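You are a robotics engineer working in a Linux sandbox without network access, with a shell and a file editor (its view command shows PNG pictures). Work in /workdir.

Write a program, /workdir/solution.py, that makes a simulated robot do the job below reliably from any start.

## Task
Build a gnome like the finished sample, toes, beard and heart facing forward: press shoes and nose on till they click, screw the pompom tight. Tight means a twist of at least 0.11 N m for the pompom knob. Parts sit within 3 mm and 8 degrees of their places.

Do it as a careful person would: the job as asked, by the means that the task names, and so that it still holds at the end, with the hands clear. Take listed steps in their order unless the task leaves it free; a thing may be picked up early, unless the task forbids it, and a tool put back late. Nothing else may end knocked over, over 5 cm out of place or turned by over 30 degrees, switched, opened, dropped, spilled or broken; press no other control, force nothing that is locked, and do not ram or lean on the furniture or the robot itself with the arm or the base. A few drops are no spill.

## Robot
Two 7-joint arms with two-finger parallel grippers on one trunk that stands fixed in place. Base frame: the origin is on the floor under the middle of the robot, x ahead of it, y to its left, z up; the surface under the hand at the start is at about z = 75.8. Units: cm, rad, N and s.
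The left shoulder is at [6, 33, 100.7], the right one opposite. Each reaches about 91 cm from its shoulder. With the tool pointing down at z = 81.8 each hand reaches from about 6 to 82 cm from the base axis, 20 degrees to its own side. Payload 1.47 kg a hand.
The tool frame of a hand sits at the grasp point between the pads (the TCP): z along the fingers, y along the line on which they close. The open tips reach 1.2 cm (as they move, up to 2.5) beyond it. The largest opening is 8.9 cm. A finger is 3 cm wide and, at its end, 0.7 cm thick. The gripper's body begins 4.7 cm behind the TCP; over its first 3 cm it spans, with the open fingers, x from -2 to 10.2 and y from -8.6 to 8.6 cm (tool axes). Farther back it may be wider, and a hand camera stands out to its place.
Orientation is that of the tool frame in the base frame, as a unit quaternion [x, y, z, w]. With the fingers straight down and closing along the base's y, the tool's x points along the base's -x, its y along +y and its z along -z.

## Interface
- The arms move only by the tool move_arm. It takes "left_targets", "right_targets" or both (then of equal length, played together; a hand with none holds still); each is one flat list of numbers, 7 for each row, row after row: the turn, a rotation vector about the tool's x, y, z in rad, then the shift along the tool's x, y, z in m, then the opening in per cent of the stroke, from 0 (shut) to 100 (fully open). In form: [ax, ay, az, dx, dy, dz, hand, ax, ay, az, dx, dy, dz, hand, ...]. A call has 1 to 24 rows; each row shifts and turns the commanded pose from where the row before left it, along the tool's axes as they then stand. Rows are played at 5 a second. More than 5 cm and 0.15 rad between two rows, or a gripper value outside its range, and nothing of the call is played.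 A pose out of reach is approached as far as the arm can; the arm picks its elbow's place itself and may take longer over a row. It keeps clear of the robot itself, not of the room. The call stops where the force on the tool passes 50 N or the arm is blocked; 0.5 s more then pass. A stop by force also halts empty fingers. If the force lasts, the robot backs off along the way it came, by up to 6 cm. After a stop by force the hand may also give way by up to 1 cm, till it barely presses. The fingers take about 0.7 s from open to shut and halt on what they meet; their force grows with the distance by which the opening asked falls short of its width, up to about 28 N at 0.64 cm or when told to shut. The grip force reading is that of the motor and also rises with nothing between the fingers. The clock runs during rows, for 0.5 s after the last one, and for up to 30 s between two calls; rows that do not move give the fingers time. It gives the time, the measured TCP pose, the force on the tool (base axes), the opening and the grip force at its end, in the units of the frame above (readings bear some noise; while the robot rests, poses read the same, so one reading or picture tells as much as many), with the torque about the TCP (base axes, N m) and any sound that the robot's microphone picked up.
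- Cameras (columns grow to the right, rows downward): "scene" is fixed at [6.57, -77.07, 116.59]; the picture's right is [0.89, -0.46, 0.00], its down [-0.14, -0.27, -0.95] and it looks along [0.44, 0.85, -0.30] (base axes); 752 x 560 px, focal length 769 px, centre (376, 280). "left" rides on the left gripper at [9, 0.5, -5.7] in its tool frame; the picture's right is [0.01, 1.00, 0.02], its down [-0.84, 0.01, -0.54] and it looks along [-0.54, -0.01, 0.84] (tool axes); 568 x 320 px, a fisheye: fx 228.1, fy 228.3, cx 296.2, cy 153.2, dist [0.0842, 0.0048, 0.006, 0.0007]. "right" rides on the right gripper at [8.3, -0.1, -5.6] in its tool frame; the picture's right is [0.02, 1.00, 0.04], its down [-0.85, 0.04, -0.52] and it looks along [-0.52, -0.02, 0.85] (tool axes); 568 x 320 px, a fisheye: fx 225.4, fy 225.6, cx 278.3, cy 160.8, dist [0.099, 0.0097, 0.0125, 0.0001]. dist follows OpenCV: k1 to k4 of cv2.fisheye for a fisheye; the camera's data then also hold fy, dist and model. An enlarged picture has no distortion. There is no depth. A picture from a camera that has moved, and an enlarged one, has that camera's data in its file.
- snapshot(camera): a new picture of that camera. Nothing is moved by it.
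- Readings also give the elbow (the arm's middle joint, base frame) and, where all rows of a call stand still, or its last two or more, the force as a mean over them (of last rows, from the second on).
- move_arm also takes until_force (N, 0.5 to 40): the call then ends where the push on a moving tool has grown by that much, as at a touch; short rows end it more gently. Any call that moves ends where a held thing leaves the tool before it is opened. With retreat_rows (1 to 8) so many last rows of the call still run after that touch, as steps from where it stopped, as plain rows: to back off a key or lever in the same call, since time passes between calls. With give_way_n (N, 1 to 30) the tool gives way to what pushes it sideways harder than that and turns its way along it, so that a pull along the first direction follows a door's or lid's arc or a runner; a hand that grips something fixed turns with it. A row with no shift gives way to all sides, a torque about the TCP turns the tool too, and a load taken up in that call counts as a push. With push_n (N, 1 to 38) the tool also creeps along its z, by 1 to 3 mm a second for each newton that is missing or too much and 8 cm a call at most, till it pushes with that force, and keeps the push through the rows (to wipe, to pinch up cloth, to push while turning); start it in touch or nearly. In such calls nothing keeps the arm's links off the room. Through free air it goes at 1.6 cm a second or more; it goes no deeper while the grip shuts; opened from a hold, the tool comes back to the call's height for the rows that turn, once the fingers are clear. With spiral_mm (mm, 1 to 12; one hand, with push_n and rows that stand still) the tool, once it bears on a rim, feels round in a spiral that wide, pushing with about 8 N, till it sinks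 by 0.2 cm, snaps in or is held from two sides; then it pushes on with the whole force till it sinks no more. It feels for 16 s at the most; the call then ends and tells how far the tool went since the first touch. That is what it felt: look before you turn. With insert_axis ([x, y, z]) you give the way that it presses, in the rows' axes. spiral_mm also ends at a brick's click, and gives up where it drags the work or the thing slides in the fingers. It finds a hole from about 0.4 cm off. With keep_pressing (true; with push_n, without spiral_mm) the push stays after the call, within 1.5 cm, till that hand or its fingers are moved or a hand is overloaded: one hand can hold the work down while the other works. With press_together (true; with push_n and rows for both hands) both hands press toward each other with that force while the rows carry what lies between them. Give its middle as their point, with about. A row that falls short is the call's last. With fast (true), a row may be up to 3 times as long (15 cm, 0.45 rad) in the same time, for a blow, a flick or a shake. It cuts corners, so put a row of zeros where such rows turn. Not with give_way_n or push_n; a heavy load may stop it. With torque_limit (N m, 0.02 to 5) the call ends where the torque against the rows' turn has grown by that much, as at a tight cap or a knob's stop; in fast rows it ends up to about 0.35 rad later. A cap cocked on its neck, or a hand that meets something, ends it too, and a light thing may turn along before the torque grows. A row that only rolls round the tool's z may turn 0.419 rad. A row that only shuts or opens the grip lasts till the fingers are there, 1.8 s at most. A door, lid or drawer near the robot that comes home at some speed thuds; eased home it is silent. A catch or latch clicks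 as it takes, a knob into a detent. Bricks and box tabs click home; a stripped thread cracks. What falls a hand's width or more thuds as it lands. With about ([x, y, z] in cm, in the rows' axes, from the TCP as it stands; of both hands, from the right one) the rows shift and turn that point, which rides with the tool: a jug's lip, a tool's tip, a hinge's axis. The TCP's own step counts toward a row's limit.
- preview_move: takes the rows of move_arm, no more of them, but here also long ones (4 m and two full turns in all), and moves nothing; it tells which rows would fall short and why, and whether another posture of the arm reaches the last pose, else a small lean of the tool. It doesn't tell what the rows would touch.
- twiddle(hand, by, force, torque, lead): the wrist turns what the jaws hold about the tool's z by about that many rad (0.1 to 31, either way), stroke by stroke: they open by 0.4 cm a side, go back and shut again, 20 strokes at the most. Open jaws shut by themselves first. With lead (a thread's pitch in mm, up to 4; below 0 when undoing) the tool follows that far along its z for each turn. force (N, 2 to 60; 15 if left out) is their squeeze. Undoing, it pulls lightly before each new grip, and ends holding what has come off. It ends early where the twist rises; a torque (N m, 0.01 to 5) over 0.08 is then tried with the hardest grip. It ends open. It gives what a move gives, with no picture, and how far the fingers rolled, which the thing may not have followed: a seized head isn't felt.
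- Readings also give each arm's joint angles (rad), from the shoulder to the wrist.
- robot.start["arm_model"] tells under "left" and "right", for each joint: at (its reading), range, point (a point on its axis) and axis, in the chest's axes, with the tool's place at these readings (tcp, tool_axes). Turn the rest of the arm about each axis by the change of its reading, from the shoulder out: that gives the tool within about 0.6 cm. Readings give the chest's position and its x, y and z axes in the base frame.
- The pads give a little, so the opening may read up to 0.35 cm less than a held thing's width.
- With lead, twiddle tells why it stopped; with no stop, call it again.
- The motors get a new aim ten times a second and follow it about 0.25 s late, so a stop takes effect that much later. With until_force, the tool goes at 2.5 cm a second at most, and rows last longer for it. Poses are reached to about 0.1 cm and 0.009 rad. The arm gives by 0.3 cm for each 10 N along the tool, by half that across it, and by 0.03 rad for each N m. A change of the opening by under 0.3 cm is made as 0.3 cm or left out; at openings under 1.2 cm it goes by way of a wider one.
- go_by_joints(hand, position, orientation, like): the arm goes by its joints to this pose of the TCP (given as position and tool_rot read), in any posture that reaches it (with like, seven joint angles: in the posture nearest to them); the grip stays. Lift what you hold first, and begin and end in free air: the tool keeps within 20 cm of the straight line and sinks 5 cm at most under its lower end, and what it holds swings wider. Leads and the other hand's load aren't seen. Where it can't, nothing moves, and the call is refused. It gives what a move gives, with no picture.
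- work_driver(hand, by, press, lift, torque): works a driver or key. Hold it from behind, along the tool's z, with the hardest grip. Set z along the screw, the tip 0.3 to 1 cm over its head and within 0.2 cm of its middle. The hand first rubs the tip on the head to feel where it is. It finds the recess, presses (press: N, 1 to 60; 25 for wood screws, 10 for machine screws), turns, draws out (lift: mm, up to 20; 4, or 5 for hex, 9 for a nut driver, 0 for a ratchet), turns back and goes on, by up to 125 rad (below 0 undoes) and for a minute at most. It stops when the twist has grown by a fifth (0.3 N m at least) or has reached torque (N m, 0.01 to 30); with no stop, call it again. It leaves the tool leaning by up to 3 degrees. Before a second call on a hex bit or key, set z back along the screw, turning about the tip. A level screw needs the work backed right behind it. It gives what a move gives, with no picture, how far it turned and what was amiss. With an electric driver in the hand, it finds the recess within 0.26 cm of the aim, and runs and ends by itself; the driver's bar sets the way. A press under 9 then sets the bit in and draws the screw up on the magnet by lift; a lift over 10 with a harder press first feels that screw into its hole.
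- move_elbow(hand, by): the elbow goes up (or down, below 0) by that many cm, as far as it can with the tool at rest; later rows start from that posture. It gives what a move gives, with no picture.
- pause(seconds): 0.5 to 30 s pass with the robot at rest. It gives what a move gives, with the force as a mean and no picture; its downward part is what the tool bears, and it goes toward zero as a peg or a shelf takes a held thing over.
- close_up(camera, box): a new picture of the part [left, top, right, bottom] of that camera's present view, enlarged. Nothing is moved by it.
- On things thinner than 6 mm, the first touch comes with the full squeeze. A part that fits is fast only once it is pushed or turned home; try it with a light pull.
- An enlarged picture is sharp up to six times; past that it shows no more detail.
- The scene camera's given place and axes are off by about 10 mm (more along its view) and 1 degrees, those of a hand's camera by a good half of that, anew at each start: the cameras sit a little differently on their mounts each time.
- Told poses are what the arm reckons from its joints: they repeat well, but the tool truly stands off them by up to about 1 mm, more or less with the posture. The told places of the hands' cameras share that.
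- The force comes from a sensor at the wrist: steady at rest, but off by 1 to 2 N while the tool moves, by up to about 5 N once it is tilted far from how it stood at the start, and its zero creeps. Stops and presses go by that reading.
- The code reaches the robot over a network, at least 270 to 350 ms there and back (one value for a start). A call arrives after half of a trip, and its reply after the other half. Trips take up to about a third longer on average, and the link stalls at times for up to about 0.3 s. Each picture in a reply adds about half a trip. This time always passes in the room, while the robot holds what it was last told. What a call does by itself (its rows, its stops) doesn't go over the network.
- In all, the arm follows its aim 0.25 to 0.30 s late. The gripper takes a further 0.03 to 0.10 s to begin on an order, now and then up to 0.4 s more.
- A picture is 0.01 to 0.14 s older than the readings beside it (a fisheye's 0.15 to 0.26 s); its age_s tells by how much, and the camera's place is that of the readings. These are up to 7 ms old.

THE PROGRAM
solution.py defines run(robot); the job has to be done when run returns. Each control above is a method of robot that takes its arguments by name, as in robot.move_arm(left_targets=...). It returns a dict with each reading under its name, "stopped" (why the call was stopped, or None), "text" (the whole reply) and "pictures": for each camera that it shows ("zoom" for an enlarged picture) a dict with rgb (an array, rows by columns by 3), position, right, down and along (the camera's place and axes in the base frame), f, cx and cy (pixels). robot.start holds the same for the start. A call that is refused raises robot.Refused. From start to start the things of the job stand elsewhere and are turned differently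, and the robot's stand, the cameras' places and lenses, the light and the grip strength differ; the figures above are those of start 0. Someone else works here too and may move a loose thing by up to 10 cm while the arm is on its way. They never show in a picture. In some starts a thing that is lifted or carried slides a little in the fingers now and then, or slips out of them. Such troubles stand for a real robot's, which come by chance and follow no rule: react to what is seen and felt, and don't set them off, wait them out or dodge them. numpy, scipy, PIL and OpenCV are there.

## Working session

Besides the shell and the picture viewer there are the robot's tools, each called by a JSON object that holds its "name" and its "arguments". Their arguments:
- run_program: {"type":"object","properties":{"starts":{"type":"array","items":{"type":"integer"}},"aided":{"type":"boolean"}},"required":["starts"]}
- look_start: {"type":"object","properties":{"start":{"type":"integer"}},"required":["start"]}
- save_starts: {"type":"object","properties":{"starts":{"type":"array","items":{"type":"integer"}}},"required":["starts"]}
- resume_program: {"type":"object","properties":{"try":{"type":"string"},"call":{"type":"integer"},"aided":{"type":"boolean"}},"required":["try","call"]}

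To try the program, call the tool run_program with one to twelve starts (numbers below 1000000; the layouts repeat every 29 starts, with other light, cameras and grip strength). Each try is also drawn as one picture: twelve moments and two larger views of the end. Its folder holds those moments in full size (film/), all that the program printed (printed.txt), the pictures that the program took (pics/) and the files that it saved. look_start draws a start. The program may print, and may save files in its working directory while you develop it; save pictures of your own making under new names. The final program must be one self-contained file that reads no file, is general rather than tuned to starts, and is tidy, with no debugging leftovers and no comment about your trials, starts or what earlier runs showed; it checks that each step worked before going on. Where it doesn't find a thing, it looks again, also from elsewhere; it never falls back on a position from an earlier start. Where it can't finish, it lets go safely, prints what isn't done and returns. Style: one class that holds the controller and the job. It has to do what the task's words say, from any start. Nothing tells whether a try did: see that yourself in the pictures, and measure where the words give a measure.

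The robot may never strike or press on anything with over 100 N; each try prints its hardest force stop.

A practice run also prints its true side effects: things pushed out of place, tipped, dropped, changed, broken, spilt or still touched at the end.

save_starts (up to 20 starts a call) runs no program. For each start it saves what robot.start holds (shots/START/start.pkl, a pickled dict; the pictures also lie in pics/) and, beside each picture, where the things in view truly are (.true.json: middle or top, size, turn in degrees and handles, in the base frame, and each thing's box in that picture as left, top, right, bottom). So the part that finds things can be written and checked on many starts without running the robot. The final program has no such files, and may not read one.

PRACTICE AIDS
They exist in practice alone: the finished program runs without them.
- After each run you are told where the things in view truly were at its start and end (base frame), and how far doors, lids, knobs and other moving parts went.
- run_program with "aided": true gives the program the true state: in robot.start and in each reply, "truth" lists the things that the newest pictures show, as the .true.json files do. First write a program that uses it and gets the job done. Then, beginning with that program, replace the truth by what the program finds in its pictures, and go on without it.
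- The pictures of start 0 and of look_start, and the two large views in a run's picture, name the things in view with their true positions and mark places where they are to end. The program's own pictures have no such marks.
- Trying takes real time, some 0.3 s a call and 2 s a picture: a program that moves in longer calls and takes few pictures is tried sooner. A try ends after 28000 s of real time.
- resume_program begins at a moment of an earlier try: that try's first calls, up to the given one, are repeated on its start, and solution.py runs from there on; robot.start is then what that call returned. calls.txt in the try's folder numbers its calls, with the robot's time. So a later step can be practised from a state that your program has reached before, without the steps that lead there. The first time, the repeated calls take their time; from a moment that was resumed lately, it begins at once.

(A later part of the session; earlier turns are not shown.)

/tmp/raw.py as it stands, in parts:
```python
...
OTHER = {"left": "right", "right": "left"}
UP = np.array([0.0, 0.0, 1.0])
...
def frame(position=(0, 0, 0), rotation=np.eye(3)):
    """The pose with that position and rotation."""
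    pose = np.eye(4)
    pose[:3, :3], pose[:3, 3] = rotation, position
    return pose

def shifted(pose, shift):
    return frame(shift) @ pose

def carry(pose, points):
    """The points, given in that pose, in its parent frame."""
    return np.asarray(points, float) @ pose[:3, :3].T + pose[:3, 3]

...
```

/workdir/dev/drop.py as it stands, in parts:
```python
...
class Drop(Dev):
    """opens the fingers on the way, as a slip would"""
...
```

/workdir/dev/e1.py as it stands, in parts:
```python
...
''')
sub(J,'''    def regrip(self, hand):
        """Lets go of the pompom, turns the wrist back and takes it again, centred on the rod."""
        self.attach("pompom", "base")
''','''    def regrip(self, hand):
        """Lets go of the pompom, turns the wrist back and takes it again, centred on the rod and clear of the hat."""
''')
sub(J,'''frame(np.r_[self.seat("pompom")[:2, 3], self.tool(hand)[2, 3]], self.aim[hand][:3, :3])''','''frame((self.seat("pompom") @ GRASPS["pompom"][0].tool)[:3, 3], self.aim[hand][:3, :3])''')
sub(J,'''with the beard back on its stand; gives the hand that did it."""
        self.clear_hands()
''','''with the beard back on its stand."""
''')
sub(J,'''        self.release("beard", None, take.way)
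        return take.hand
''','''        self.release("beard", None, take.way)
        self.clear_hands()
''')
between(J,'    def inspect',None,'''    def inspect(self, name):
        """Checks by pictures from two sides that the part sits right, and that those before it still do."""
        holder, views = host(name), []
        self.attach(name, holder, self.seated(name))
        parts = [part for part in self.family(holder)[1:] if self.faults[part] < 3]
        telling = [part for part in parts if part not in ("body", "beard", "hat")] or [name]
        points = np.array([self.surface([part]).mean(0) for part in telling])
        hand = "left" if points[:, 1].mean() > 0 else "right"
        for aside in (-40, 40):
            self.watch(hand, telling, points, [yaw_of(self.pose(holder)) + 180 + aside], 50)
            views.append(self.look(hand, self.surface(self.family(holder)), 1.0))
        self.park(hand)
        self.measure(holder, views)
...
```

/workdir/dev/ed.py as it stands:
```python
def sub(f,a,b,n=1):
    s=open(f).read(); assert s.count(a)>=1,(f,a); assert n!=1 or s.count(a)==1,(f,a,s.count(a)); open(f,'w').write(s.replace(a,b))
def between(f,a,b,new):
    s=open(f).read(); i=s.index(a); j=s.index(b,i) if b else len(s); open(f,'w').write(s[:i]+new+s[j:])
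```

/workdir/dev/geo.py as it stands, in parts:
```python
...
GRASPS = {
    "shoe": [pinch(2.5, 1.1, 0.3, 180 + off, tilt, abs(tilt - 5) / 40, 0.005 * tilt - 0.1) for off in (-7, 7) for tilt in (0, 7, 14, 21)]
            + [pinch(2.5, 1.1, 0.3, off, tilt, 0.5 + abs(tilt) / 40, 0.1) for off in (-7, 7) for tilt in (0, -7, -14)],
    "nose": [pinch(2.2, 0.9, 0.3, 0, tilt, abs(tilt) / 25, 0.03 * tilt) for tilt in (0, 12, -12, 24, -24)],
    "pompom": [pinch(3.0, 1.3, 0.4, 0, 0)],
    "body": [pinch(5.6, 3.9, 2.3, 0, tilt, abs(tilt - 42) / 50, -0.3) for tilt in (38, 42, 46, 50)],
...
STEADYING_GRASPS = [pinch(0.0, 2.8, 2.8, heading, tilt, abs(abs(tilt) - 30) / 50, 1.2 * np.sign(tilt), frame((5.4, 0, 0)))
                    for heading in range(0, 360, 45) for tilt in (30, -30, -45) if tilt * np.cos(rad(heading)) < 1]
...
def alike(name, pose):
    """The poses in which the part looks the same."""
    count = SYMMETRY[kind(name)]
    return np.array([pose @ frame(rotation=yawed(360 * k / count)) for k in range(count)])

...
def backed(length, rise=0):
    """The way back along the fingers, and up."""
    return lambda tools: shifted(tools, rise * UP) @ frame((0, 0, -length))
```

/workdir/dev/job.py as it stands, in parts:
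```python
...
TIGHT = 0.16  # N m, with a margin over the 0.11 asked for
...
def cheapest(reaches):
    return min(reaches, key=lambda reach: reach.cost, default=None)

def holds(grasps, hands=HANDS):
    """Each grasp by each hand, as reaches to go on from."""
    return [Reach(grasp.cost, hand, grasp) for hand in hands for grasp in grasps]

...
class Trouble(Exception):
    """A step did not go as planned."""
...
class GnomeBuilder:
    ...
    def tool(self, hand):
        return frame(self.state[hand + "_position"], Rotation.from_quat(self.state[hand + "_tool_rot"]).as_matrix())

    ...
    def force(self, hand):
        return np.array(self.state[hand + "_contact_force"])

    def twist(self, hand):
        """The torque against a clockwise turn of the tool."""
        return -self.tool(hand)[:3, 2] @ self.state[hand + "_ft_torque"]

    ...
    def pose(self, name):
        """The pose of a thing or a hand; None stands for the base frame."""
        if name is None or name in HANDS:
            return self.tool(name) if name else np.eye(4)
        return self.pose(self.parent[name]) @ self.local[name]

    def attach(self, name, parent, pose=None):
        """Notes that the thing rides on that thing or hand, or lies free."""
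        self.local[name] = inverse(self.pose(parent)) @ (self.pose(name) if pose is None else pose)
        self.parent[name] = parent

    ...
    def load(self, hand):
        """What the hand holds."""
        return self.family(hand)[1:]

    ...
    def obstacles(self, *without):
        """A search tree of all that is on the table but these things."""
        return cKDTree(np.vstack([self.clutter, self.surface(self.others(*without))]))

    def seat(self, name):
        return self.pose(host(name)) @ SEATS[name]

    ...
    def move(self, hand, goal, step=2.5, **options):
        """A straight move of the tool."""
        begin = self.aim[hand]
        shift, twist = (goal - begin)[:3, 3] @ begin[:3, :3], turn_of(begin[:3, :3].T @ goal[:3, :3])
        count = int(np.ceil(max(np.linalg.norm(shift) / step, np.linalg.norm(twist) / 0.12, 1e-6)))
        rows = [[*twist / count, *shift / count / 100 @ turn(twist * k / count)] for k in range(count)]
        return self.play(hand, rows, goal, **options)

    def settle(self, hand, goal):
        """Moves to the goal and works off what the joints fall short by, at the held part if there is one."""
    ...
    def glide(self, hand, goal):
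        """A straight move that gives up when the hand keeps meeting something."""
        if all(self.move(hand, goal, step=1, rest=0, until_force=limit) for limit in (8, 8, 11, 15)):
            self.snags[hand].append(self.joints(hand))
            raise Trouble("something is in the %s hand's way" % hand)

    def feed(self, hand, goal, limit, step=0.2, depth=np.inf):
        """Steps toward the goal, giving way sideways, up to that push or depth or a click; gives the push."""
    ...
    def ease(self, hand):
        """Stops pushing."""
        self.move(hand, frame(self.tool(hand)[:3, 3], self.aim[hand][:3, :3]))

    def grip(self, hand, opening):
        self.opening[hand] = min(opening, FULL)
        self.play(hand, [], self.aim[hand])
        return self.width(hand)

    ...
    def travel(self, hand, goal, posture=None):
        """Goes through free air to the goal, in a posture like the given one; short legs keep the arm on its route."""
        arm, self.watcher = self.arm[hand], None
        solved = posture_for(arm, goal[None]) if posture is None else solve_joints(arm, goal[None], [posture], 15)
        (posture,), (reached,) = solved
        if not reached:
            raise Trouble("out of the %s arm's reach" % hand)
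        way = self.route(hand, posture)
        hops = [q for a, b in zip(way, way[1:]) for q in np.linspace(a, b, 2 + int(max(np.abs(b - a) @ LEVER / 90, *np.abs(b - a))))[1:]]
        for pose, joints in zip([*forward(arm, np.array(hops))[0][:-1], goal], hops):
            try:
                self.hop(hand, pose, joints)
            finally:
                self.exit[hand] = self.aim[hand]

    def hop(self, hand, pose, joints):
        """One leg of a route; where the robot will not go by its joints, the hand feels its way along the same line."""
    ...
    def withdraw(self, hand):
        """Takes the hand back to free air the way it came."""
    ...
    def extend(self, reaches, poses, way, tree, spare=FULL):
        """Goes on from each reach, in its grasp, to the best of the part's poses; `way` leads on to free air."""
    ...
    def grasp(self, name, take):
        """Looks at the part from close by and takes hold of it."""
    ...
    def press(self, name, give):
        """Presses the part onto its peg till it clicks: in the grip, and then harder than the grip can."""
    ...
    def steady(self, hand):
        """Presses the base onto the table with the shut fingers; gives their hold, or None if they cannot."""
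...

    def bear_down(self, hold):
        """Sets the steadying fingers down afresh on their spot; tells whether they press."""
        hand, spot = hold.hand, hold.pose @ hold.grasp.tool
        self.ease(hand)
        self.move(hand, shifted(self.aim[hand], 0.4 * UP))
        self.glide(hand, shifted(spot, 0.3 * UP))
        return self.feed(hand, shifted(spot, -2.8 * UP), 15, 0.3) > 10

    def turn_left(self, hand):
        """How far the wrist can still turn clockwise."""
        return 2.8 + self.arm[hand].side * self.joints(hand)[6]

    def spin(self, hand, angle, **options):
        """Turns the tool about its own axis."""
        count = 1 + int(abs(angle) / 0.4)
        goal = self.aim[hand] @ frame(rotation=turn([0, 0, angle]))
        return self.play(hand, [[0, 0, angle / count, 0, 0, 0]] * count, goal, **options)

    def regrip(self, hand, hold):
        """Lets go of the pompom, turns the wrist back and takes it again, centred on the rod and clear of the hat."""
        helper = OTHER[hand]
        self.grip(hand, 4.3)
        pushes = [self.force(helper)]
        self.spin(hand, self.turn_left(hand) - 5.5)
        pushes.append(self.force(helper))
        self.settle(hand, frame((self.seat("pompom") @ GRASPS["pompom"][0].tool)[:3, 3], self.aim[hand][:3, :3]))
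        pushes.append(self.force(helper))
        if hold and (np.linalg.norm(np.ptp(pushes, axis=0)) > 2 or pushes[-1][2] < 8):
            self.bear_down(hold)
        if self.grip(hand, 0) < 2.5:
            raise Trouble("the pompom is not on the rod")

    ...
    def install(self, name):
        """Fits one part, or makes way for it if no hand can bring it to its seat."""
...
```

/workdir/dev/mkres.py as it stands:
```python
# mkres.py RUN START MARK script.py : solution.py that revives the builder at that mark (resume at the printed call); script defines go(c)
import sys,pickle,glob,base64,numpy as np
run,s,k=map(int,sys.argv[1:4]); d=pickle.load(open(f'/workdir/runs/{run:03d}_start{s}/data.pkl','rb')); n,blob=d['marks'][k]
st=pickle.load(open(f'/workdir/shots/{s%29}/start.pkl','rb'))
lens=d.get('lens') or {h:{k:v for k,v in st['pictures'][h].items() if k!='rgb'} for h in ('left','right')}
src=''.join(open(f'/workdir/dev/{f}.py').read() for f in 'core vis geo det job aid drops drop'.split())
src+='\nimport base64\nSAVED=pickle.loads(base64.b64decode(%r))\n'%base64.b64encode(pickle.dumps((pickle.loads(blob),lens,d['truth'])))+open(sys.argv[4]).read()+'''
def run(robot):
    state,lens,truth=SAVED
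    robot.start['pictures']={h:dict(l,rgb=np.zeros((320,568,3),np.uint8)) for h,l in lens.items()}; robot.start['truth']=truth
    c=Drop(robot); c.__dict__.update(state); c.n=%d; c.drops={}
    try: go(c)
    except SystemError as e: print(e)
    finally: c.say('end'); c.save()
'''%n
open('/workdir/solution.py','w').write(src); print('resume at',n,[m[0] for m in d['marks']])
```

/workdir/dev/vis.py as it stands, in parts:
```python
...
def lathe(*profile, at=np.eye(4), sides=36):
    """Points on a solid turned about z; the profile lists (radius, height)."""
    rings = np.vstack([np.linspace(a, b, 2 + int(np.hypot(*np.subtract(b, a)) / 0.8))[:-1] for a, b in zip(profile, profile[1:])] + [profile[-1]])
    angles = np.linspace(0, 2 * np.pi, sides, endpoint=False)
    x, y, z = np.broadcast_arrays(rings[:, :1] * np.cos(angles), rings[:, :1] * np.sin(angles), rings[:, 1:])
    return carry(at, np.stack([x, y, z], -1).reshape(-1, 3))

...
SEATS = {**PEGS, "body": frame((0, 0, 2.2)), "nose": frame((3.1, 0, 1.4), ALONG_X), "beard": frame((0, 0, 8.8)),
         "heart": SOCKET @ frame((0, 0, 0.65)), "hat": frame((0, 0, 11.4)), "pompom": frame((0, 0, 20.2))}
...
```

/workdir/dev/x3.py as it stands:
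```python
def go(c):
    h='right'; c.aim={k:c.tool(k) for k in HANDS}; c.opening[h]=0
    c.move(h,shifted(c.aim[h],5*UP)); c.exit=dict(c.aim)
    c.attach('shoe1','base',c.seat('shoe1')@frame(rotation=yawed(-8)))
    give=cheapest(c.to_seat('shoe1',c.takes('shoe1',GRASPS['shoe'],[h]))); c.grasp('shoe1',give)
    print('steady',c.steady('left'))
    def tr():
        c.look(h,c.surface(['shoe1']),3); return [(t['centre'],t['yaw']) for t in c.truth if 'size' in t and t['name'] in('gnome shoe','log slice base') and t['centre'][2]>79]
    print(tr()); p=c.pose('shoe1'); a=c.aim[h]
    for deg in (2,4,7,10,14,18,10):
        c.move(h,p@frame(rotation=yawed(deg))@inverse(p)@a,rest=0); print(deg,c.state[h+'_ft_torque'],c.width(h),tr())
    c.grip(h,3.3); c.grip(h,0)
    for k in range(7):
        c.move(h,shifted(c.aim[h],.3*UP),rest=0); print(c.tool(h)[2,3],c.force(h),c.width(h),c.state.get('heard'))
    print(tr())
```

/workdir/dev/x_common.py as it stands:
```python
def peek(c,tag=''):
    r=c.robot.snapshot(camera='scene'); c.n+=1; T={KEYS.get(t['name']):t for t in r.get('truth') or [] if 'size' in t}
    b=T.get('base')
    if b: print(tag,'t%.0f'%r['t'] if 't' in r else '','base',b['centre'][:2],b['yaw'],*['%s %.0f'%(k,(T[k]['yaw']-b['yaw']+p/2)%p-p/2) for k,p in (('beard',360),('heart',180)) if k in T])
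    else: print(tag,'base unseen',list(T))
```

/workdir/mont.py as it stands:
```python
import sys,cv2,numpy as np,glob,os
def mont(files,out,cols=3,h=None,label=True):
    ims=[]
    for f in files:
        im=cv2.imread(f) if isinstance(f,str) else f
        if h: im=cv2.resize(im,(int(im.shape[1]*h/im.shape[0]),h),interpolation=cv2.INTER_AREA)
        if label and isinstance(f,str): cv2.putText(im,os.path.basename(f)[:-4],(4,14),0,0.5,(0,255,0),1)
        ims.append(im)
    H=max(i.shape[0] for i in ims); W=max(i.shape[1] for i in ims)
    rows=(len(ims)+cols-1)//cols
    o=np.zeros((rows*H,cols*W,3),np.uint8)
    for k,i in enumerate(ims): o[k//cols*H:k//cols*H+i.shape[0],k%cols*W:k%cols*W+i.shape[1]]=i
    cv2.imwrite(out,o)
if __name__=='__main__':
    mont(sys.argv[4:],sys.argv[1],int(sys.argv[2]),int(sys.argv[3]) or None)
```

```bash
cd /workdir/dev; cat x_common.py > x2.py; cat >> x2.py <<'EOF'
def jitter(c,hand,n=8):
    F=[]
    for k in range(n):
        c.spin(hand,-0.02*(-1)**k,rest=0); F.append(c.force(OTHER[hand]))
    F=np.array(F); return 'F %s ptp %s at %s'%(F.mean(0).round(1),np.ptp(F,axis=0).round(1),c.tool(OTHER[hand])[:3,3])
def screw(self, give):
    hand=give.hand; h=OTHER[hand]
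    self.attach("pompom", "base")
    self.grip(hand, 4.3)
    peek(self,'begin')
    sweep = carry(self.tool(hand), lathe((12, -11), (12, -2)))
    tree = cKDTree(np.vstack([self.obstacles().data, sweep]))
    allh=self.extend(holds(STEADYING_GRASPS, [h]), alike("body", self.pose("base")), backed(6), tree, 0)
    allh.sort(key=lambda r:r.cost)
    for r in allh: print('%.2f'%r.cost,(r.pose@r.grasp.tool)[:3,3],(r.pose@r.grasp.tool)[:3,2],(r.pose@r.grasp.tool)[:3,0])
    self.grip(h,0)
    for hold in allh[:3]:
        spot=hold.pose @ hold.grasp.tool
        self.travel(h, hold.way(spot), hold.joints)
        for null in (0,1):
            self.glide(h, shifted(spot, 0.3 * UP)); self.move(h,self.aim[h]); zero=self.force(h); print('zero',zero)
            for level in (6,9,12,16):
                for _ in range(25):
                    f=self.force(h)-zero
                    if f[2]>level-0.7: break
                    self.move(h,shifted(self.aim[h],np.r_[null*0.04*f[:2],-min(0.25,0.06*(level-f[2]))]),rest=0)
                peek(self,'null %d level %d %s'%(null,level,jitter(self,hand)))
            self.ease(h); self.move(h,shifted(self.aim[h],0.5*UP))
        self.withdraw(h)
    raise SystemError('enough')
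def go(c):
    Drop.screw=screw
    c.install('pompom'); print(c.done, c.faults)
EOF
python mkres.py 43 447 9 x2.py
```

```text
resume at 814 [101, 187, 301, 362, 426, 540, 626, 707, 754, 814, 1060]
```

{"name": "resume_program", "arguments": {"try": "043_start447", "call": 814, "aided": true}}

```text
start 447: the program ran to its end; ended at 1717 s after 339 calls; force stops 0; side effects: none; picture: runs/045_start447/film.png
truly, at the start (base frame, cm): log slice base middle [56.0, -4.2, 86.2], turned 98.0 degrees; gnome body middle [54.3, -33.4, 78.8], turned 150.0 degrees; gnome beard middle [52.1, 18.4, 81.4], turned -64.0 degrees; gnome hat middle [64.8, -39.0, 79.9], turned -8.0 degrees; heart pick middle [43.7, 14.9, 76.1], turned -5.0 degrees; gnome shoe middle [40.9, 0.7, 76.6], turned 13.0 degrees; gnome shoe middle [58.7, -18.2, 76.6], turned -95.0 degrees; gnome nose middle [37.8, 11.1, 76.5], turned -102.0 degrees; pompom knob middle [52.8, -15.6, 76.9], turned -30.0 degrees; drying stand middle [53.3, 16.2, 79.6], turned -64.0 degrees; finished sample gnome middle [47.3, 32.5, 87.0], turned -74.0 degrees; sample sign middle [37.1, 27.8, 77.5], turned -58.0 degrees; pliers middle [63.4, 22.0, 76.6], turned 103.0 degrees; loose rose head middle [73.2, -22.8, 77.7], turned -70.0 degrees; loose rose head middle [73.2, -12.2, 77.7], turned -96.0 degrees; hot glue stick middle [71.2, 11.7, 76.3], turned 111.0 degrees
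truly, at the end (base frame, cm): log slice base middle [56.3, -4.2, 86.2], turned 99.0 degrees; gnome body middle [56.2, -4.4, 81.0], turned -143.0 degrees; gnome beard middle [56.7, -4.4, 83.4], turned 88.0 degrees; gnome hat middle [56.2, -4.4, 91.3], turned 91.0 degrees; heart pick middle [56.3, 1.4, 82.1], turned 106.0 degrees; gnome shoe middle [61.6, -5.5, 78.8], turned 99.0 degrees; gnome shoe middle [61.0, -1.5, 78.8], turned 99.0 degrees; gnome nose middle [60.2, -4.5, 85.8], turned -92.0 degrees; pompom knob middle [56.2, -4.3, 97.8], turned -22.0 degrees; small wooden heart middle [68.6, -4.2, 76.4], turned 49.0 degrees; loose rose head middle [73.2, -12.2, 77.7], turned -96.0 degrees; loose rose head middle [73.2, -22.8, 77.7], turned -70.0 degrees; small wooden heart middle [79.2, -5.1, 76.4], turned 151.0 degrees; hot glue stick middle [71.2, 11.7, 76.3], turned 111.0 degrees; drying stand middle [53.3, 16.2, 79.6], turned -64.0 degrees; hot glue stick middle [78.9, 7.7, 76.3], turned 156.0 degrees
truly, parts that move: heat tool switch slides from 0 (shut) to 13 (open) mm: -0 at the start, -0 to -0 on the way, -0 at the end
[56.3, -4.2] 99.0 beard 2 heart 7
zero [ 0.8  0.4 -1.7]
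null 1 level 6 F [-1.8 -0.8  5. ] ptp [0.2 0.1 0.3] at [ 58.61 -10.1   80.49]  base [56.3, -4.2] 99.0 beard 2 heart 7
null 1 level 9 F [-0.6 -0.6  9.1] ptp [0.1 0.2 0.1] at [ 58.6  -10.1   80.49]  base [56.3, -4.2] 99.0 beard 2 heart 7
null 1 level 12 F [-0.   0.4 10.3] ptp [0.2 0.2 0.4] at [ 58.6  -10.11  80.49]  base [56.3, -4.2] 99.0 beard 2 heart 7
null 1 level 16 F [-1.8 -0.5 14.1] ptp [0.3 0.3 0.5] at [ 58.6  -10.11  80.49]  base [56.3, -4.2] 99.0 beard 2 heart 7
zero [ 1.2 -0.5 -0.8]
null 0 level 6 F [-1.5 -1.4  5.2] ptp [0.1 0.1 0.3] at [ 56.06 -10.4   80.48]  base [56.3, -4.2] 99.0 beard 2 heart 7
null 0 level 9 F [-3.3 -2.3  9.2] ptp [0.3 0.2 0.5] at [ 56.06 -10.4   80.48]  base [56.3, -4.2] 99.0 beard 2 heart 7
null 0 level 12 F [-4.1 -2.8 11.3] ptp [0.4 0.2 0.2] at [ 56.07 -10.4   80.48]  base [56.3, -4.2] 99.0 beard 2 heart 7
null 0 level 16 F [-5.9 -3.8 15.3] ptp [0.2 0.1 0.3] at [ 56.07 -10.4   80.47]  base [56.3, -4.2] 99.0 beard 2 heart 7
zero [ 0.7 -0.4 -1.1]
null 1 level 6 F [-1.7 -1.5  4.9] ptp [0.3 0.1 0.1] at [ 56.06 -10.39  80.51]  base [56.3, -4.2] 99.0 beard 2 heart 7
null 1 level 9 F [-0.1 -0.9  7.7] ptp [0.1 0.1 0.2] at [ 56.06 -10.38  80.51]  base [56.3, -4.2] 99.0 beard 2 heart 7
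null 1 level 12 F [-0.4 -0.5 11.1] ptp [0.4 0.2 0.5] at [ 56.06 -10.39  80.51]  base [56.3, -4.2] 99.0 beard 2 heart 7
null 1 level 16 F [-0.7 -1.4 14.6] ptp [0.3 0.1 0.5] at [ 56.06 -10.39  80.51]  base [56.3, -4.2] 99.0 beard 2 heart 7
zero [ 1.3  0.5 -1.5]
null 0 level 6 F [-1.3 -0.5  3.8] ptp [0.1 0.2 0.3] at [59.36 -9.46 80.48]  base [56.3, -4.2] 99.0 beard 2 heart 7
null 0 level 9 F [-3.2 -1.3  7.7] ptp [0.2 0.2 0.3] at [59.36 -9.47 80.47]  base [56.3, -4.2] 99.0 beard 2 heart 7
null 0 level 12 F [ 0.3 -1.5  8.1] ptp [4.1 2.7 5.5] at [59.66 -9.63 80.47]  base [56.3, -4.2] 99.0 beard 2 heart 7
null 0 level 16 F [-2.9 -4.6 17.7] ptp [3.  2.8 6.6] at [59.68 -9.64 80.46]  base [56.3, -4.2] 99.0 beard -8 heart 7
zero [ 1.5  0.5 -1.7]
null 1 level 6 F [ 0.8 -0.2  4. ] ptp [0.2 0.1 0.2] at [59.37 -9.49 80.51]  base [56.3, -4.2] 99.0 beard -9 heart 7
null 1 level 9 F [0.6 0.4 6.7] ptp [0.1 0.2 0.2] at [59.36 -9.5  80.51]  base [56.3, -4.2] 99.0 beard -9 heart 7
null 1 level 12 F [-1.  -0.3 10.2] ptp [0.2 0.2 0.4] at [59.36 -9.5  80.51]  base [56.3, -4.2] 99.0 beard -9 heart 7
null 1 level 16 F [-1.1 -1.3 14.8] ptp [4.5 3.7 8.5] at [59.39 -9.65 80.47]  base [56.3, -4.2] 99.0 beard -11 heart 7
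enough
```

```bash
cd /workdir; ls runs | tail -3; head -c 3500 runs/045_start447/printed.txt
```

```text
043_start447
044_start447
045_start447
begin  base [56.2, -4.2] 98.0 beard 0 heart 3
2.13 [ 58.6  -10.09  80.9 ] [-0.28  0.65 -0.71] [-0.28  0.65  0.71]
2.85 [ 56.04 -10.38  80.9 ] [-0.44  0.55 -0.71] [-0.44  0.55  0.71]
3.08 [59.35 -9.43 80.9 ] [ 0.08  0.7  -0.71] [0.08 0.7  0.71]
4.92 [52.03 -0.65 80.9 ] [ 0.55  0.44 -0.71] [0.55 0.44 0.71]
5.37 [54.05 -9.49 81.  ] [ 0.18  0.47 -0.87] [-0.32 -0.81 -0.5 ]
7.14 [51.31 -6.98 80.9 ] [ 0.44 -0.55 -0.71] [ 0.44 -0.55  0.71]
zero [ 1.3  0.  -2. ]
null 0 level 6 F [-1.4 -1.   4.5] ptp [0.1 0.2 0.1] at [ 58.6  -10.09  80.48]  base [56.2, -4.2] 98.0 beard 0 heart 5
null 0 level 9 F [-2.2 -1.5  6.5] ptp [0.2 0.1 0.4] at [ 58.6  -10.09  80.48]  base [56.2, -4.2] 98.0 beard 0 heart 5
null 0 level 12 F [-4.  -2.4 10.3] ptp [0.3 0.2 0.3] at [ 58.61 -10.09  80.48]  base [56.2, -4.2] 98.0 beard 0 heart 5
null 0 level 16 F [ 0.6 -2.6 11.9] ptp [2.5 3.1 4.5] at [ 59.04 -10.28  80.48]  base [56.3, -4.2] 99.0 beard 2 heart 7
zero [ 0.8  0.4 -1.7]
null 1 level 6 F [-1.8 -0.8  5. ] ptp [0.2 0.1 0.3] at [ 58.61 -10.1   80.49]  base [56.3, -4.2] 99.0 beard 2 heart 7
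null 1 level 9 F [-0.6 -0.6  9.1] ptp [0.1 0.2 0.1] at [ 58.6  -10.1   80.49]  base [56.3, -4.2] 99.0 beard 2 heart 7
null 1 level 12 F [-0.   0.4 10.3] ptp [0.2 0.2 0.4] at [ 58.6  -10.11  80.49]  base [56.3, -4.2] 99.0 beard 2 heart 7
null 1 level 16 F [-1.8 -0.5 14.1] ptp [0.3 0.3 0.5] at [ 58.6  -10.11  80.49]  base [56.3, -4.2] 99.0 beard 2 heart 7
zero [ 1.2 -0.5 -0.8]
null 0 level 6 F [-1.5 -1.4  5.2] ptp [0.1 0.1 0.3] at [ 56.06 -10.4   80.48]  base [56.3, -4.2] 99.0 beard 2 heart 7
null 0 level 9 F [-3.3 -2.3  9.2] ptp [0.3 0.2 0.5] at [ 56.06 -10.4   80.48]  base [56.3, -4.2] 99.0 beard 2 heart 7
null 0 level 12 F [-4.1 -2.8 11.3] ptp [0.4 0.2 0.2] at [ 56.07 -10.4   80.48]  base [56.3, -4.2] 99.0 beard 2 heart 7
null 0 level 16 F [-5.9 -3.8 15.3] ptp [0.2 0.1 0.3] at [ 56.07 -10.4   80.47]  base [56.3, -4.2] 99.0 beard 2 heart 7
zero [ 0.7 -0.4 -1.1]
null 1 level 6 F [-1.7 -1.5  4.9] ptp [0.3 0.1 0.1] at [ 56.06 -10.39  80.51]  base [56.3, -4.2] 99.0 beard 2 heart 7
null 1 level 9 F [-0.1 -0.9  7.7] ptp [0.1 0.1 0.2] at [ 56.06 -10.38  80.51]  base [56.3, -4.2] 99.0 beard 2 heart 7
null 1 level 12 F [-0.4 -0.5 11.1] ptp [0.4 0.2 0.5] at [ 56.06 -10.39  80.51]  base [56.3, -4.2] 99.0 beard 2 heart 7
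null 1 level 16 F [-0.7 -1.4 14.6] ptp [0.3 0.1 0.5] at [ 56.06 -10.39  80.51]  base [56.3, -4.2] 99.0 beard 2 heart 7
zero [ 1.3  0.5 -1.5]
null 0 level 6 F [-1.3 -0.5  3.8] ptp [0.1 0.2 0.3] at [59.36 -9.46 80.48]  base [56.3, -4.2] 99.0 beard 2 heart 7
null 0 level 9 F [-3.2 -1.3  7.7] ptp [0.2 0.2 0.3] at [59.36 -9.47 80.47]  base [56.3, -4.2] 99.0 beard 2 heart 7
null 0 level 12 F [ 0.3 -1.5  8.1] ptp [4.1 2.7 5.5] at [59.66 -9.63 80.47]  base [56.3, -4.2] 99.0 beard 2 heart 7
null 0 level 16 F [-2.9 -4.6 17.7] ptp [3.  2.8 6.6] at [59.68 -9.64 80.46]  base [56.3, -4.2] 99.0 beard -8 heart 7
zero [ 1.5  0.5 -1.7]
null 1 level 6 F [ 0.8 -0.2  4. ] ptp [0.2 0.1 0.2] at [59.37 -9.49 80.51]  base [56.3, -4.2] 99.0 beard -9 heart 7
null 1 level 9 F [0.6 0.4 6.7] ptp [0.1 0.2 0.2] at [59.36 -9.5  80.51]  base [56.3, -4.2] 99.0 beard -9 heart 7
null 1 level 12 F [-1.  -0.3 10.2] ptp [0.2 0.2 0.4] at [59.36 -9.5  80.51]  base [56.3, -4.2] 99.0 beard -9 heart 7
null 1 level 16 F [-1.1 -1.3 14.8] ptp [4.5 3.7 8.5] at [59.39 -9.65 80.47]  base [56.3, -4.2] 99.0 beard -11 heart 7
enough
```

```bash
cd /workdir/dev
cp job.py ../old/job_r43.py
cat > e18.py <<'EOF'
from ed import *
sub('job.py','''"""Sets the steadying fingers down afresh on their spot; tells whether they press."""''','''"""Sets the steadying fingers down afresh, slowly, as a side force makes them judder; tells whether they press."""''')
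sub('job.py','shifted(spot, -2.8 * UP), 15, 0.3) > 10','shifted(spot, -2.4 * UP), 10, 0.11) > 7')
sub('job.py','pushes[-1][2] < 8','pushes[-1][2] < 5')
EOF
python e18.py
cat x_common.py > x3.py; cat >> x3.py <<'EOF'
def go(c):
    old=Drop.spin
    def spin(self,hand,angle,**o):
        s=old(self,hand,angle,**o)
        if 'torque_limit' in o: peek(self,'stroke %s F %s'%(s,self.force(OTHER[hand])))
        elif angle>0: print(' twist %.2f'%self.twist(hand),self.force(OTHER[hand]))
        return s
    Drop.spin=spin
    oldb=Drop.bear_down
    def bear(self,hold):
        r=oldb(self,hold); print(' bear',r,self.force(hold.hand)); return r
    Drop.bear_down=bear
    peek(c,'begin')
    c.install('pompom'); print(set(SEATS)-c.done, +c.faults); peek(c,'end')
EOF
python mkres.py 43 447 9 x3.py; grep "== pompom" ../runs/038_start38[59]/log.txt; python - <<'EOF'
import pickle
for run,s in ((38,385),(38,389)):
    d=pickle.load(open(f'/workdir/runs/{run:03d}_start{s}/data.pkl','rb')); print(s,[m[0] for m in d['marks']])
EOF
```

```text
resume at 814 [101, 187, 301, 362, 426, 540, 626, 707, 754, 814, 1060]
../runs/038_start385/log.txt:#711 t1117 == pompom
../runs/038_start389/log.txt:#944 t1458 == pompom
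385 [106, 189, 262, 323, 455, 526, 566, 648, 711, 947]
389 [100, 168, 236, 353, 471, 534, 678, 764, 885, 944, 1159, 1159]cp: cannot create regular file '../old/job_r43.py': No such file or directory
```

{"name": "resume_program", "arguments": {"try": "043_start447", "call": 814, "aided": true}}

```text
start 447: the program ran to its end; ended at 1674 s after 221 calls; force stops 0; side effects: none; picture: runs/046_start447/film.png
truly, at the start (base frame, cm): log slice base middle [56.0, -4.2, 86.2], turned 98.0 degrees; gnome body middle [54.3, -33.4, 78.8], turned 150.0 degrees; gnome beard middle [52.1, 18.4, 81.4], turned -64.0 degrees; gnome hat middle [64.8, -39.0, 79.9], turned -8.0 degrees; heart pick middle [43.7, 14.9, 76.1], turned -5.0 degrees; gnome shoe middle [40.9, 0.7, 76.6], turned 13.0 degrees; gnome shoe middle [58.7, -18.2, 76.6], turned -95.0 degrees; gnome nose middle [37.8, 11.1, 76.5], turned -102.0 degrees; pompom knob middle [52.8, -15.6, 76.9], turned -30.0 degrees; drying stand middle [53.3, 16.2, 79.6], turned -64.0 degrees; finished sample gnome middle [47.3, 32.5, 87.0], turned -74.0 degrees; sample sign middle [37.1, 27.8, 77.5], turned -58.0 degrees; pliers middle [63.4, 22.0, 76.6], turned 103.0 degrees; loose rose head middle [73.2, -22.8, 77.7], turned -70.0 degrees; loose rose head middle [73.2, -12.2, 77.7], turned -96.0 degrees; hot glue stick middle [71.2, 11.7, 76.3], turned 111.0 degrees
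truly, at the end (base frame, cm): log slice base middle [56.4, -4.1, 86.2], turned 97.0 degrees; gnome body middle [56.3, -4.2, 81.0], turned -142.0 degrees; gnome beard middle [56.9, -4.2, 83.4], turned 94.0 degrees; gnome hat middle [56.2, -4.2, 91.3], turned 99.0 degrees; heart pick middle [56.5, 1.4, 82.1], turned 94.0 degrees; gnome shoe middle [61.7, -5.6, 78.8], turned 96.0 degrees; gnome shoe middle [61.3, -1.6, 78.8], turned 97.0 degrees; gnome nose middle [60.3, -4.0, 85.8], turned -86.0 degrees; pompom knob middle [56.3, -4.2, 97.1], turned -39.0 degrees; finished sample gnome middle [47.3, 32.5, 87.0], turned -74.0 degrees; heat tool switch middle [46.6, 59.3, 81.0], slid to -0.0 (shut 0.0, open 1.3); sample sign middle [37.1, 27.8, 77.5], turned -58.0 degrees; craft heat tool middle [45.1, 56.8, 78.2], turned -120.0 degrees
truly, parts that move: heat tool switch slides from 0 (shut) to 13 (open) mm: -0 at the start, -0 to -0 on the way, -0 at the end
begin  base [56.2, -4.2] 98.0 beard 0 heart 2
 bear True [-0.8 -0.5  9.3]
stroke False F [-0.8 -0.8  9.7]  base [56.2, -4.2] 98.0 beard 0 heart 2
stroke False F [-0.4 -0.2  9.1]  base [56.2, -4.2] 98.0 beard 0 heart 2
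stroke False F [-0.1  0.   8.2]  base [56.2, -4.2] 98.0 beard 0 heart 2
stroke False F [-0.6 -0.3  8.3]  base [56.2, -4.2] 98.0 beard 0 heart 2
 bear True [-0.9 -0.9  8.9]
stroke False F [-0.6  0.4  8.2]  base [56.2, -4.1] 97.0 beard -1 heart 0
 bear True [-1.3 -1.5  9.4]
stroke False F [-1.3 -1.6  9.5]  base [56.2, -4.1] 97.0 beard -2 heart 0
stroke False F [-1.  -1.3  9.3]  base [56.2, -4.1] 97.0 beard -2 heart 0
 bear True [-0.7 -1.   9.4]
stroke False F [-0.3 -0.6  9.1]  base [56.2, -4.1] 97.0 beard -2 heart -2
stroke True F [ 0.8 -0.8  0. ]  base [56.2, -4.2] 99.0 beard -3 heart -2
 bear True [-1.3 -2.   8.7]
 twist 0.01 [-0.5 -1.3  7.9]
 twist 0.09 [-0.8 -1.5  8.5]
 twist 0.12 [-0.6 -1.4  8.4]
 twist 0.19 [-0.7 -1.5  8.7]
 twist 0.19 [-0.2 -1.6  8.2]
set() Counter({'heart': 1})
end  base [56.4, -4.1] 97.0 beard -3 heart -3
```

```bash
cd /workdir/dev; ls old | head -30; python - <<'EOF'
exec(open('ld.py').read())
d=load(46,447)
k=[i for i,(n,c,a,r) in enumerate(d['log']) if 'torque_limit' in a]
for j in (3,4,6):
  print()
  for n,c,a,r in d['log'][k[j]-1:k[j]+6]:
        h=a.get('hand') or ('left' if 'left_targets' in a else 'right')
        print(n,'t%.1f'%r['t'],h[0],len(a.get(h+'_targets',[]))//7,'P' if 'push_n' in a else ' ','L',np.array(r['left_position']),r['left_contact_force'],r['left_grip_width'],'R',np.array(r['right_position']),r['right_contact_force'])
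EOF
```

```text
aid.py
base.py
cal1.py
cal2.py
cal3.py
core.py
ctl.py
det.py
det_r17.py
e1.py
e2.py
e3.py
e4.py
e5.py
final_a.py
geo.py
geo_r17.py
geo_r26.py
job.py
job_r13.py
job_r17.py
job_r26.py
job_r31.py
job_r34.py
job_r38.py
job_r39.py
job_run11.py
ld.py
load.py
mini.py

903 t1472.7 l 1   L [56.07 -4.35 98.58] [-3.2, -1.5, 0.2] 2.92 R [ 58.62 -10.09  80.48] [-1.3, -0.3, 8.5]
904 t1477.0 l 11 P L [56.04 -4.39 98.44] [-4.6, -1.5, 1.6] 2.88 R [ 58.61 -10.08  80.48] [-0.6, -0.3, 8.3]
906 t1478.8 l 1   L [56.08 -4.29 98.34] [-1.5, 0.2, -0.1] 4.28 R [ 58.66 -10.11  80.48] [0.2, -0.8, 9.4]
907 t1482.0 l 12   L [56.12 -4.31 98.3 ] [-1.2, 0.2, -0.2] 4.28 R [ 58.74 -10.21  80.48] [2.5, -0.3, 5.7]
908 t1483.1 l 1   L [56.23 -4.24 98.46] [-0.7, 0.5, -0.1] 4.28 R [ 58.74 -10.24  80.48] [1.6, -2.9, 11.0]
909 t1484.4 l 2   L [56.11 -4.35 98.6 ] [-1.2, 0.2, 0.0] 4.28 R [ 58.75 -10.26  80.48] [1.8, -3.9, 10.4]
910 t1485.6 r 2   L [56.13 -4.34 98.56] [-1.2, 0.4, 0.0] 4.28 R [ 58.73 -10.27  80.5 ] [0.4, -0.2, -0.2]

925 t1502.1 l 1   L [56.03 -4.36 98.57] [-2.0, 0.0, -0.1] 2.92 R [ 58.63 -10.12  80.48] [-0.9, -0.9, 8.9]
926 t1506.0 l 11 P L [56.15 -4.29 98.46] [-1.9, 1.5, 2.2] 2.92 R [ 58.63 -10.08  80.47] [-0.6, 0.4, 8.2]
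928 t1507.8 l 1   L [56.11 -4.26 98.38] [-0.8, 0.1, 0.3] 4.28 R [ 58.68 -10.12  80.47] [0.4, 0.1, 6.4]
929 t1511.0 l 12   L [56.06 -4.31 98.38] [-1.1, 0.1, 0.0] 4.28 R [ 58.79 -10.23  80.49] [1.6, -2.9, 9.8]
930 t1512.1 l 1   L [56.05 -4.34 98.47] [-1.3, 0.1, -0.2] 4.28 R [ 58.81 -10.27  80.49] [1.9, -2.6, 8.1]
931 t1513.3 l 2   L [56.1  -4.39 98.58] [-1.2, 0.4, -0.7] 4.28 R [ 58.83 -10.28  80.48] [1.3, -3.2, 9.3]
932 t1514.6 r 2   L [56.1  -4.38 98.56] [-1.0, 0.3, -0.3] 4.28 R [ 58.83 -10.29  80.5 ] [1.2, 0.0, -0.7]

955 t1545.1 l 1   L [56.12 -4.3  98.62] [0.5, -0.5, -0.1] 2.92 R [ 58.65 -10.1   80.51] [-1.2, -1.4, 9.6]
956 t1549.9 l 11 P L [56.17 -4.2  98.52] [-0.7, 2.3, 1.9] 2.92 R [ 58.65 -10.1   80.51] [-1.0, -1.3, 9.3]
958 t1551.7 l 1   L [56.11 -4.37 98.48] [-1.3, -0.1, 0.1] 4.28 R [ 58.7  -10.14  80.49] [0.2, -1.8, 8.8]
959 t1554.9 l 12   L [56.11 -4.35 98.48] [-0.9, -0.4, -0.1] 4.28 R [ 58.78 -10.26  80.47] [1.1, -1.3, 6.0]
960 t1556.0 l 1   L [56.02 -4.42 98.46] [-1.2, 0.3, 0.1] 4.28 R [ 58.8  -10.28  80.47] [1.3, 0.0, 4.1]
961 t1557.3 l 2   L [56.13 -4.42 98.64] [-1.4, -0.1, 0.2] 4.28 R [ 58.81 -10.31  80.47] [1.6, -1.5, 6.5]
962 t1558.5 l 2   L [56.11 -4.41 98.56] [-1.1, -0.3, 0.3] 4.28 R [ 58.84 -10.32  80.47] [2.1, -2.8, 8.5]
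```

```bash
cd /workdir/dev; cp job.py old/job_e18.py
cat > e19.py <<'EOF'
from ed import *
between('job.py','    def bear_down(self, hold):','    def turn_left','''    def bear_down(self, hold):
        """Sets the steadying fingers down afresh, slowly, as a side force makes them judder; tells whether they press."""
        hand, spot = hold.hand, hold.pose @ hold.grasp.tool
        self.move(hand, shifted(self.aim[hand], 0.3 * UP), rest=0)
        self.glide(hand, spot)
        return self.feed(hand, shifted(spot, -2.4 * UP), 10, 0.11) > 7

''')
between('job.py','    def regrip(self, hand, hold):','    def screw','''    def regrip(self, hand, hold):
        """Lets go of the pompom, turns the wrist back and takes it again, centred on the rod and clear of the hat."""
        self.ease(OTHER[hand])
        self.grip(hand, 4.3)
        self.spin(hand, self.turn_left(hand) - 5.5)
        self.settle(hand, frame((self.seat("pompom") @ GRASPS["pompom"][0].tool)[:3, 3], self.aim[hand][:3, :3]))
        if hold:
            self.bear_down(hold)
        if self.grip(hand, 0) < 2.5:
            raise Trouble("the pompom is not on the rod")

''')
sub('job.py','''        finally:
            self.grip(hand, 4.3)
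''','''        finally:
            self.ease(OTHER[hand])
            self.grip(hand, 4.3)
''')
EOF
cat ed.py; python e19.py; sed -n '/def steady/,/# ---- checking/p' job.py;  python mkres.py 43 447 9 x3.py
```

```text
def sub(f,a,b,n=1):
    s=open(f).read(); assert s.count(a)>=1,(f,a); assert n!=1 or s.count(a)==1,(f,a,s.count(a)); open(f,'w').write(s.replace(a,b))
def between(f,a,b,new):
    s=open(f).read(); i=s.index(a); j=s.index(b,i) if b else len(s); open(f,'w').write(s[:i]+new+s[j:])
    def steady(self, hand):
        """Presses the base onto the table with the shut fingers; gives their hold, or None if they cannot."""
        sweep = carry(self.tool(OTHER[hand]), lathe((12, -11), (12, -2)))
        tree = cKDTree(np.vstack([self.obstacles().data, sweep]))
        sides = alike("body", self.pose("base"))
        hold = cheapest(self.extend(holds(STEADYING_GRASPS, [hand]), sides, backed(6), tree, 0))
        if hold:
            self.grip(hand, 0)
            self.travel(hand, hold.way(hold.pose @ hold.grasp.tool), hold.joints)
        return hold if hold and self.bear_down(hold) else None

    def bear_down(self, hold):
        """Sets the steadying fingers down afresh, slowly, as a side force makes them judder; tells whether they press."""
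        hand, spot = hold.hand, hold.pose @ hold.grasp.tool
        self.move(hand, shifted(self.aim[hand], 0.3 * UP), rest=0)
        self.glide(hand, spot)
        return self.feed(hand, shifted(spot, -2.4 * UP), 10, 0.11) > 7

    def turn_left(self, hand):
        """How far the wrist can still turn clockwise."""
        return 2.8 + self.arm[hand].side * self.joints(hand)[6]

    def spin(self, hand, angle, **options):
        """Turns the tool about its own axis."""
        count = 1 + int(abs(angle) / 0.4)
        goal = self.aim[hand] @ frame(rotation=turn([0, 0, angle]))
        return self.play(hand, [[0, 0, angle / count, 0, 0, 0]] * count, goal, **options)

    def regrip(self, hand, hold):
        """Lets go of the pompom, turns the wrist back and takes it again, centred on the rod and clear of the hat."""
        self.ease(OTHER[hand])
        self.grip(hand, 4.3)
        self.spin(hand, self.turn_left(hand) - 5.5)
        self.settle(hand, frame((self.seat("pompom") @ GRASPS["pompom"][0].tool)[:3, 3], self.aim[hand][:3, :3]))
        if hold:
            self.bear_down(hold)
        if self.grip(hand, 0) < 2.5:
            raise Trouble("the pompom is not on the rod")

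    def screw(self, give):
        """Screws the pompom down stroke by stroke, and tightens it till the wrist feels enough twist at rest."""
        hand, firm = give.hand, 0
        self.attach("pompom", "base")
        try:
            self.grip(hand, 4.3)
            zero, hold = self.twist(hand), self.steady(OTHER[hand])
            push = 3 if hold else 8
            for _ in range(14):
                self.regrip(hand, hold)
                if self.spin(hand, self.turn_left(hand) - 0.9, rest=0, push_n=push, torque_limit=0.08):
                    if hold:
                        self.bear_down(hold)
                    for _ in range(10):
                        self.spin(hand, 0.07, rest=0, **{} if hold else {"push_n": push})
                        firm += self.twist(hand) - zero >= TIGHT
                        if firm == 2:
                            return
            raise Trouble("the pompom does not get tight")
        finally:
            self.ease(OTHER[hand])
            self.grip(hand, 4.3)
            self.exit[hand] = give.way(self.aim[hand])
            self.withdraw(hand)

    # ---- checking and recovering
resume at 814 [101, 187, 301, 362, 426, 540, 626, 707, 754, 814, 1060]
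```

```bash
cd /workdir/dev
cat > e19b.py <<'EOF'
from ed import *
between('job.py','    def steady(self, hand):','    def turn_left','''    def steady(self, hand):
        """Brings the shut fingers over a spot where they can hold the base down; gives that hold, or None."""
        sweep = carry(self.tool(OTHER[hand]), lathe((12, -11), (12, -2)))
        tree = cKDTree(np.vstack([self.obstacles().data, sweep]))
        sides = alike("body", self.pose("base"))
        hold = cheapest(self.extend(holds(STEADYING_GRASPS, [hand]), sides, backed(6), tree, 0))
        if hold:
            self.grip(hand, 0)
            self.travel(hand, hold.way(hold.pose @ hold.grasp.tool), hold.joints)
        return hold

    def bear_down(self, hold):
        """Sets the steadying fingers down, slowly, as a side force makes them judder; tells whether they press."""
        if not hold:
            return False
        hand, spot = hold.hand, hold.pose @ hold.grasp.tool
        self.move(hand, shifted(self.aim[hand], 0.3 * UP), rest=0)
        self.glide(hand, spot)
        return self.feed(hand, shifted(spot, -2.4 * UP), 10, 0.11) > 7

''')
between('job.py','    def regrip(self, hand, hold):','        finally:\n            self.ease(OTHER','''    def regrip(self, hand):
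        """Lets go of the base and the pompom, turns the wrist back and centres the hand on the rod, clear of the hat."""
        self.ease(OTHER[hand])
        self.grip(hand, 4.3)
        self.spin(hand, self.turn_left(hand) - 5.5)
        self.settle(hand, frame((self.seat("pompom") @ GRASPS["pompom"][0].tool)[:3, 3], self.aim[hand][:3, :3]))

    def screw(self, give):
        """Screws the pompom down stroke by stroke, and tightens it till the wrist feels enough twist at rest."""
        hand, firm = give.hand, 0
        self.attach("pompom", "base")
        try:
            self.grip(hand, 4.3)
            zero, hold = self.twist(hand), self.steady(OTHER[hand])
            for _ in range(14):
                self.regrip(hand)
                push = 3 if self.bear_down(hold) else 8
                if self.grip(hand, 0) < 2.5:
                    raise Trouble("the pompom is not on the rod")
                if self.spin(hand, self.turn_left(hand) - 0.9, rest=0, push_n=push, torque_limit=0.08):
                    options = {} if self.bear_down(hold) else {"push_n": 8}
                    for _ in range(10):
                        self.spin(hand, 0.07, rest=0, **options)
                        firm += self.twist(hand) - zero >= TIGHT
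                        if firm == 2:
                            return
            raise Trouble("the pompom does not get tight")
''')
sub('job.py','def regrip(','def wind_back(')
sub('job.py','self.regrip(','self.wind_back(')
EOF
python e19b.py; grep -n "regrip" *.py | grep -v "^e[0-9]\|^x[0-9]" ; python mkres.py 43 447 9 x3.py
```

```text
resume at 814 [101, 187, 301, 362, 426, 540, 626, 707, 754, 814, 1060]
```

{"name": "resume_program", "arguments": {"try": "043_start447", "call": 814, "aided": true}}

```text
start 447: the program ran to its end; ended at 1787 s after 325 calls; force stops 0; side effects: none; picture: runs/047_start447/film.png
truly, at the start (base frame, cm): log slice base middle [56.0, -4.2, 86.2], turned 98.0 degrees; gnome body middle [54.3, -33.4, 78.8], turned 150.0 degrees; gnome beard middle [52.1, 18.4, 81.4], turned -64.0 degrees; gnome hat middle [64.8, -39.0, 79.9], turned -8.0 degrees; heart pick middle [43.7, 14.9, 76.1], turned -5.0 degrees; gnome shoe middle [40.9, 0.7, 76.6], turned 13.0 degrees; gnome shoe middle [58.7, -18.2, 76.6], turned -95.0 degrees; gnome nose middle [37.8, 11.1, 76.5], turned -102.0 degrees; pompom knob middle [52.8, -15.6, 76.9], turned -30.0 degrees; drying stand middle [53.3, 16.2, 79.6], turned -64.0 degrees; finished sample gnome middle [47.3, 32.5, 87.0], turned -74.0 degrees; sample sign middle [37.1, 27.8, 77.5], turned -58.0 degrees; pliers middle [63.4, 22.0, 76.6], turned 103.0 degrees; loose rose head middle [73.2, -22.8, 77.7], turned -70.0 degrees; loose rose head middle [73.2, -12.2, 77.7], turned -96.0 degrees; hot glue stick middle [71.2, 11.7, 76.3], turned 111.0 degrees
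truly, at the end (base frame, cm): log slice base middle [56.4, -3.5, 86.2], turned 95.0 degrees; gnome body middle [56.4, -3.7, 81.0], turned -144.0 degrees; gnome beard middle [56.9, -3.7, 83.4], turned 94.0 degrees; gnome hat middle [56.3, -3.7, 91.3], turned 99.0 degrees; heart pick middle [57.0, 1.8, 82.1], turned 102.0 degrees; gnome shoe middle [61.7, -5.2, 78.8], turned 94.0 degrees; gnome shoe middle [61.4, -1.2, 78.8], turned 95.0 degrees; gnome nose middle [60.4, -3.4, 85.8], turned -86.0 degrees; pompom knob middle [56.3, -3.6, 97.1], turned -37.0 degrees; finished sample gnome middle [47.3, 32.5, 87.0], turned -74.0 degrees; heat tool switch middle [46.6, 59.3, 81.0], slid to -0.0 (shut 0.0, open 1.3); sample sign middle [37.1, 27.8, 77.5], turned -58.0 degrees; craft heat tool middle [45.1, 56.8, 78.2], turned -120.0 degrees
truly, parts that move: heat tool switch slides from 0 (shut) to 13 (open) mm: -0 at the start, -0 to -0 on the way, -0 at the end
begin  base [56.2, -4.2] 98.0 beard 0 heart 2
 bear True [-0.8 -0.8  9.3]
stroke False F [-1.1 -0.5  9.6]  base [56.2, -4.1] 98.0 beard 0 heart 2
 bear True [0.7 0.3 8.4]
stroke False F [0.7 0.3 8.8]  base [56.2, -4.1] 98.0 beard -1 heart 7
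 bear True [-1.  -0.8  9.2]
stroke False F [-1.  -0.9  9.2]  base [56.3, -4.1] 97.0 beard 0 heart 7
 bear True [-1.1 -1.1  9. ]
stroke False F [-1.4 -1.5  9.6]  base [56.2, -4.1] 97.0 beard 0 heart 8
 bear True [ 1.1 -1.   8.2]
stroke False F [ 0.8 -1.2  8.6]  base [56.2, -4.1] 97.0 beard 0 heart 8
 bear True [-1.2 -1.4  9.2]
stroke False F [-1.4 -1.1  9.4]  base [56.2, -4.0] 97.0 beard 0 heart 7
 bear True [-1.9 -1.5  9.8]
stroke False F [-2.4 -2.5 12.3]  base [56.1, -4.1] 97.0 beard 0 heart 7
 bear True [-1.  -0.9  9.2]
stroke False F [-1.3 -1.3 10.9]  base [56.1, -4.0] 97.0 beard 0 heart 7
 bear True [-1.9 -3.1 14.3]
stroke True F [ 1.1 -0.9 -0.7]  base [56.4, -4.0] 97.0 beard 0 heart 7
 bear True [ 0.4 -1.1  9. ]
 twist 0.06 [ 0.3 -0.7  9.1]
 twist 0.13 [ 0.2 -0.7  9.2]
 twist 0.12 [ 0.2 -0.6  8.9]
{'heart'} Counter({'heart': 2})
end  base [56.4, -3.5] 95.0 beard -1 heart 7
```

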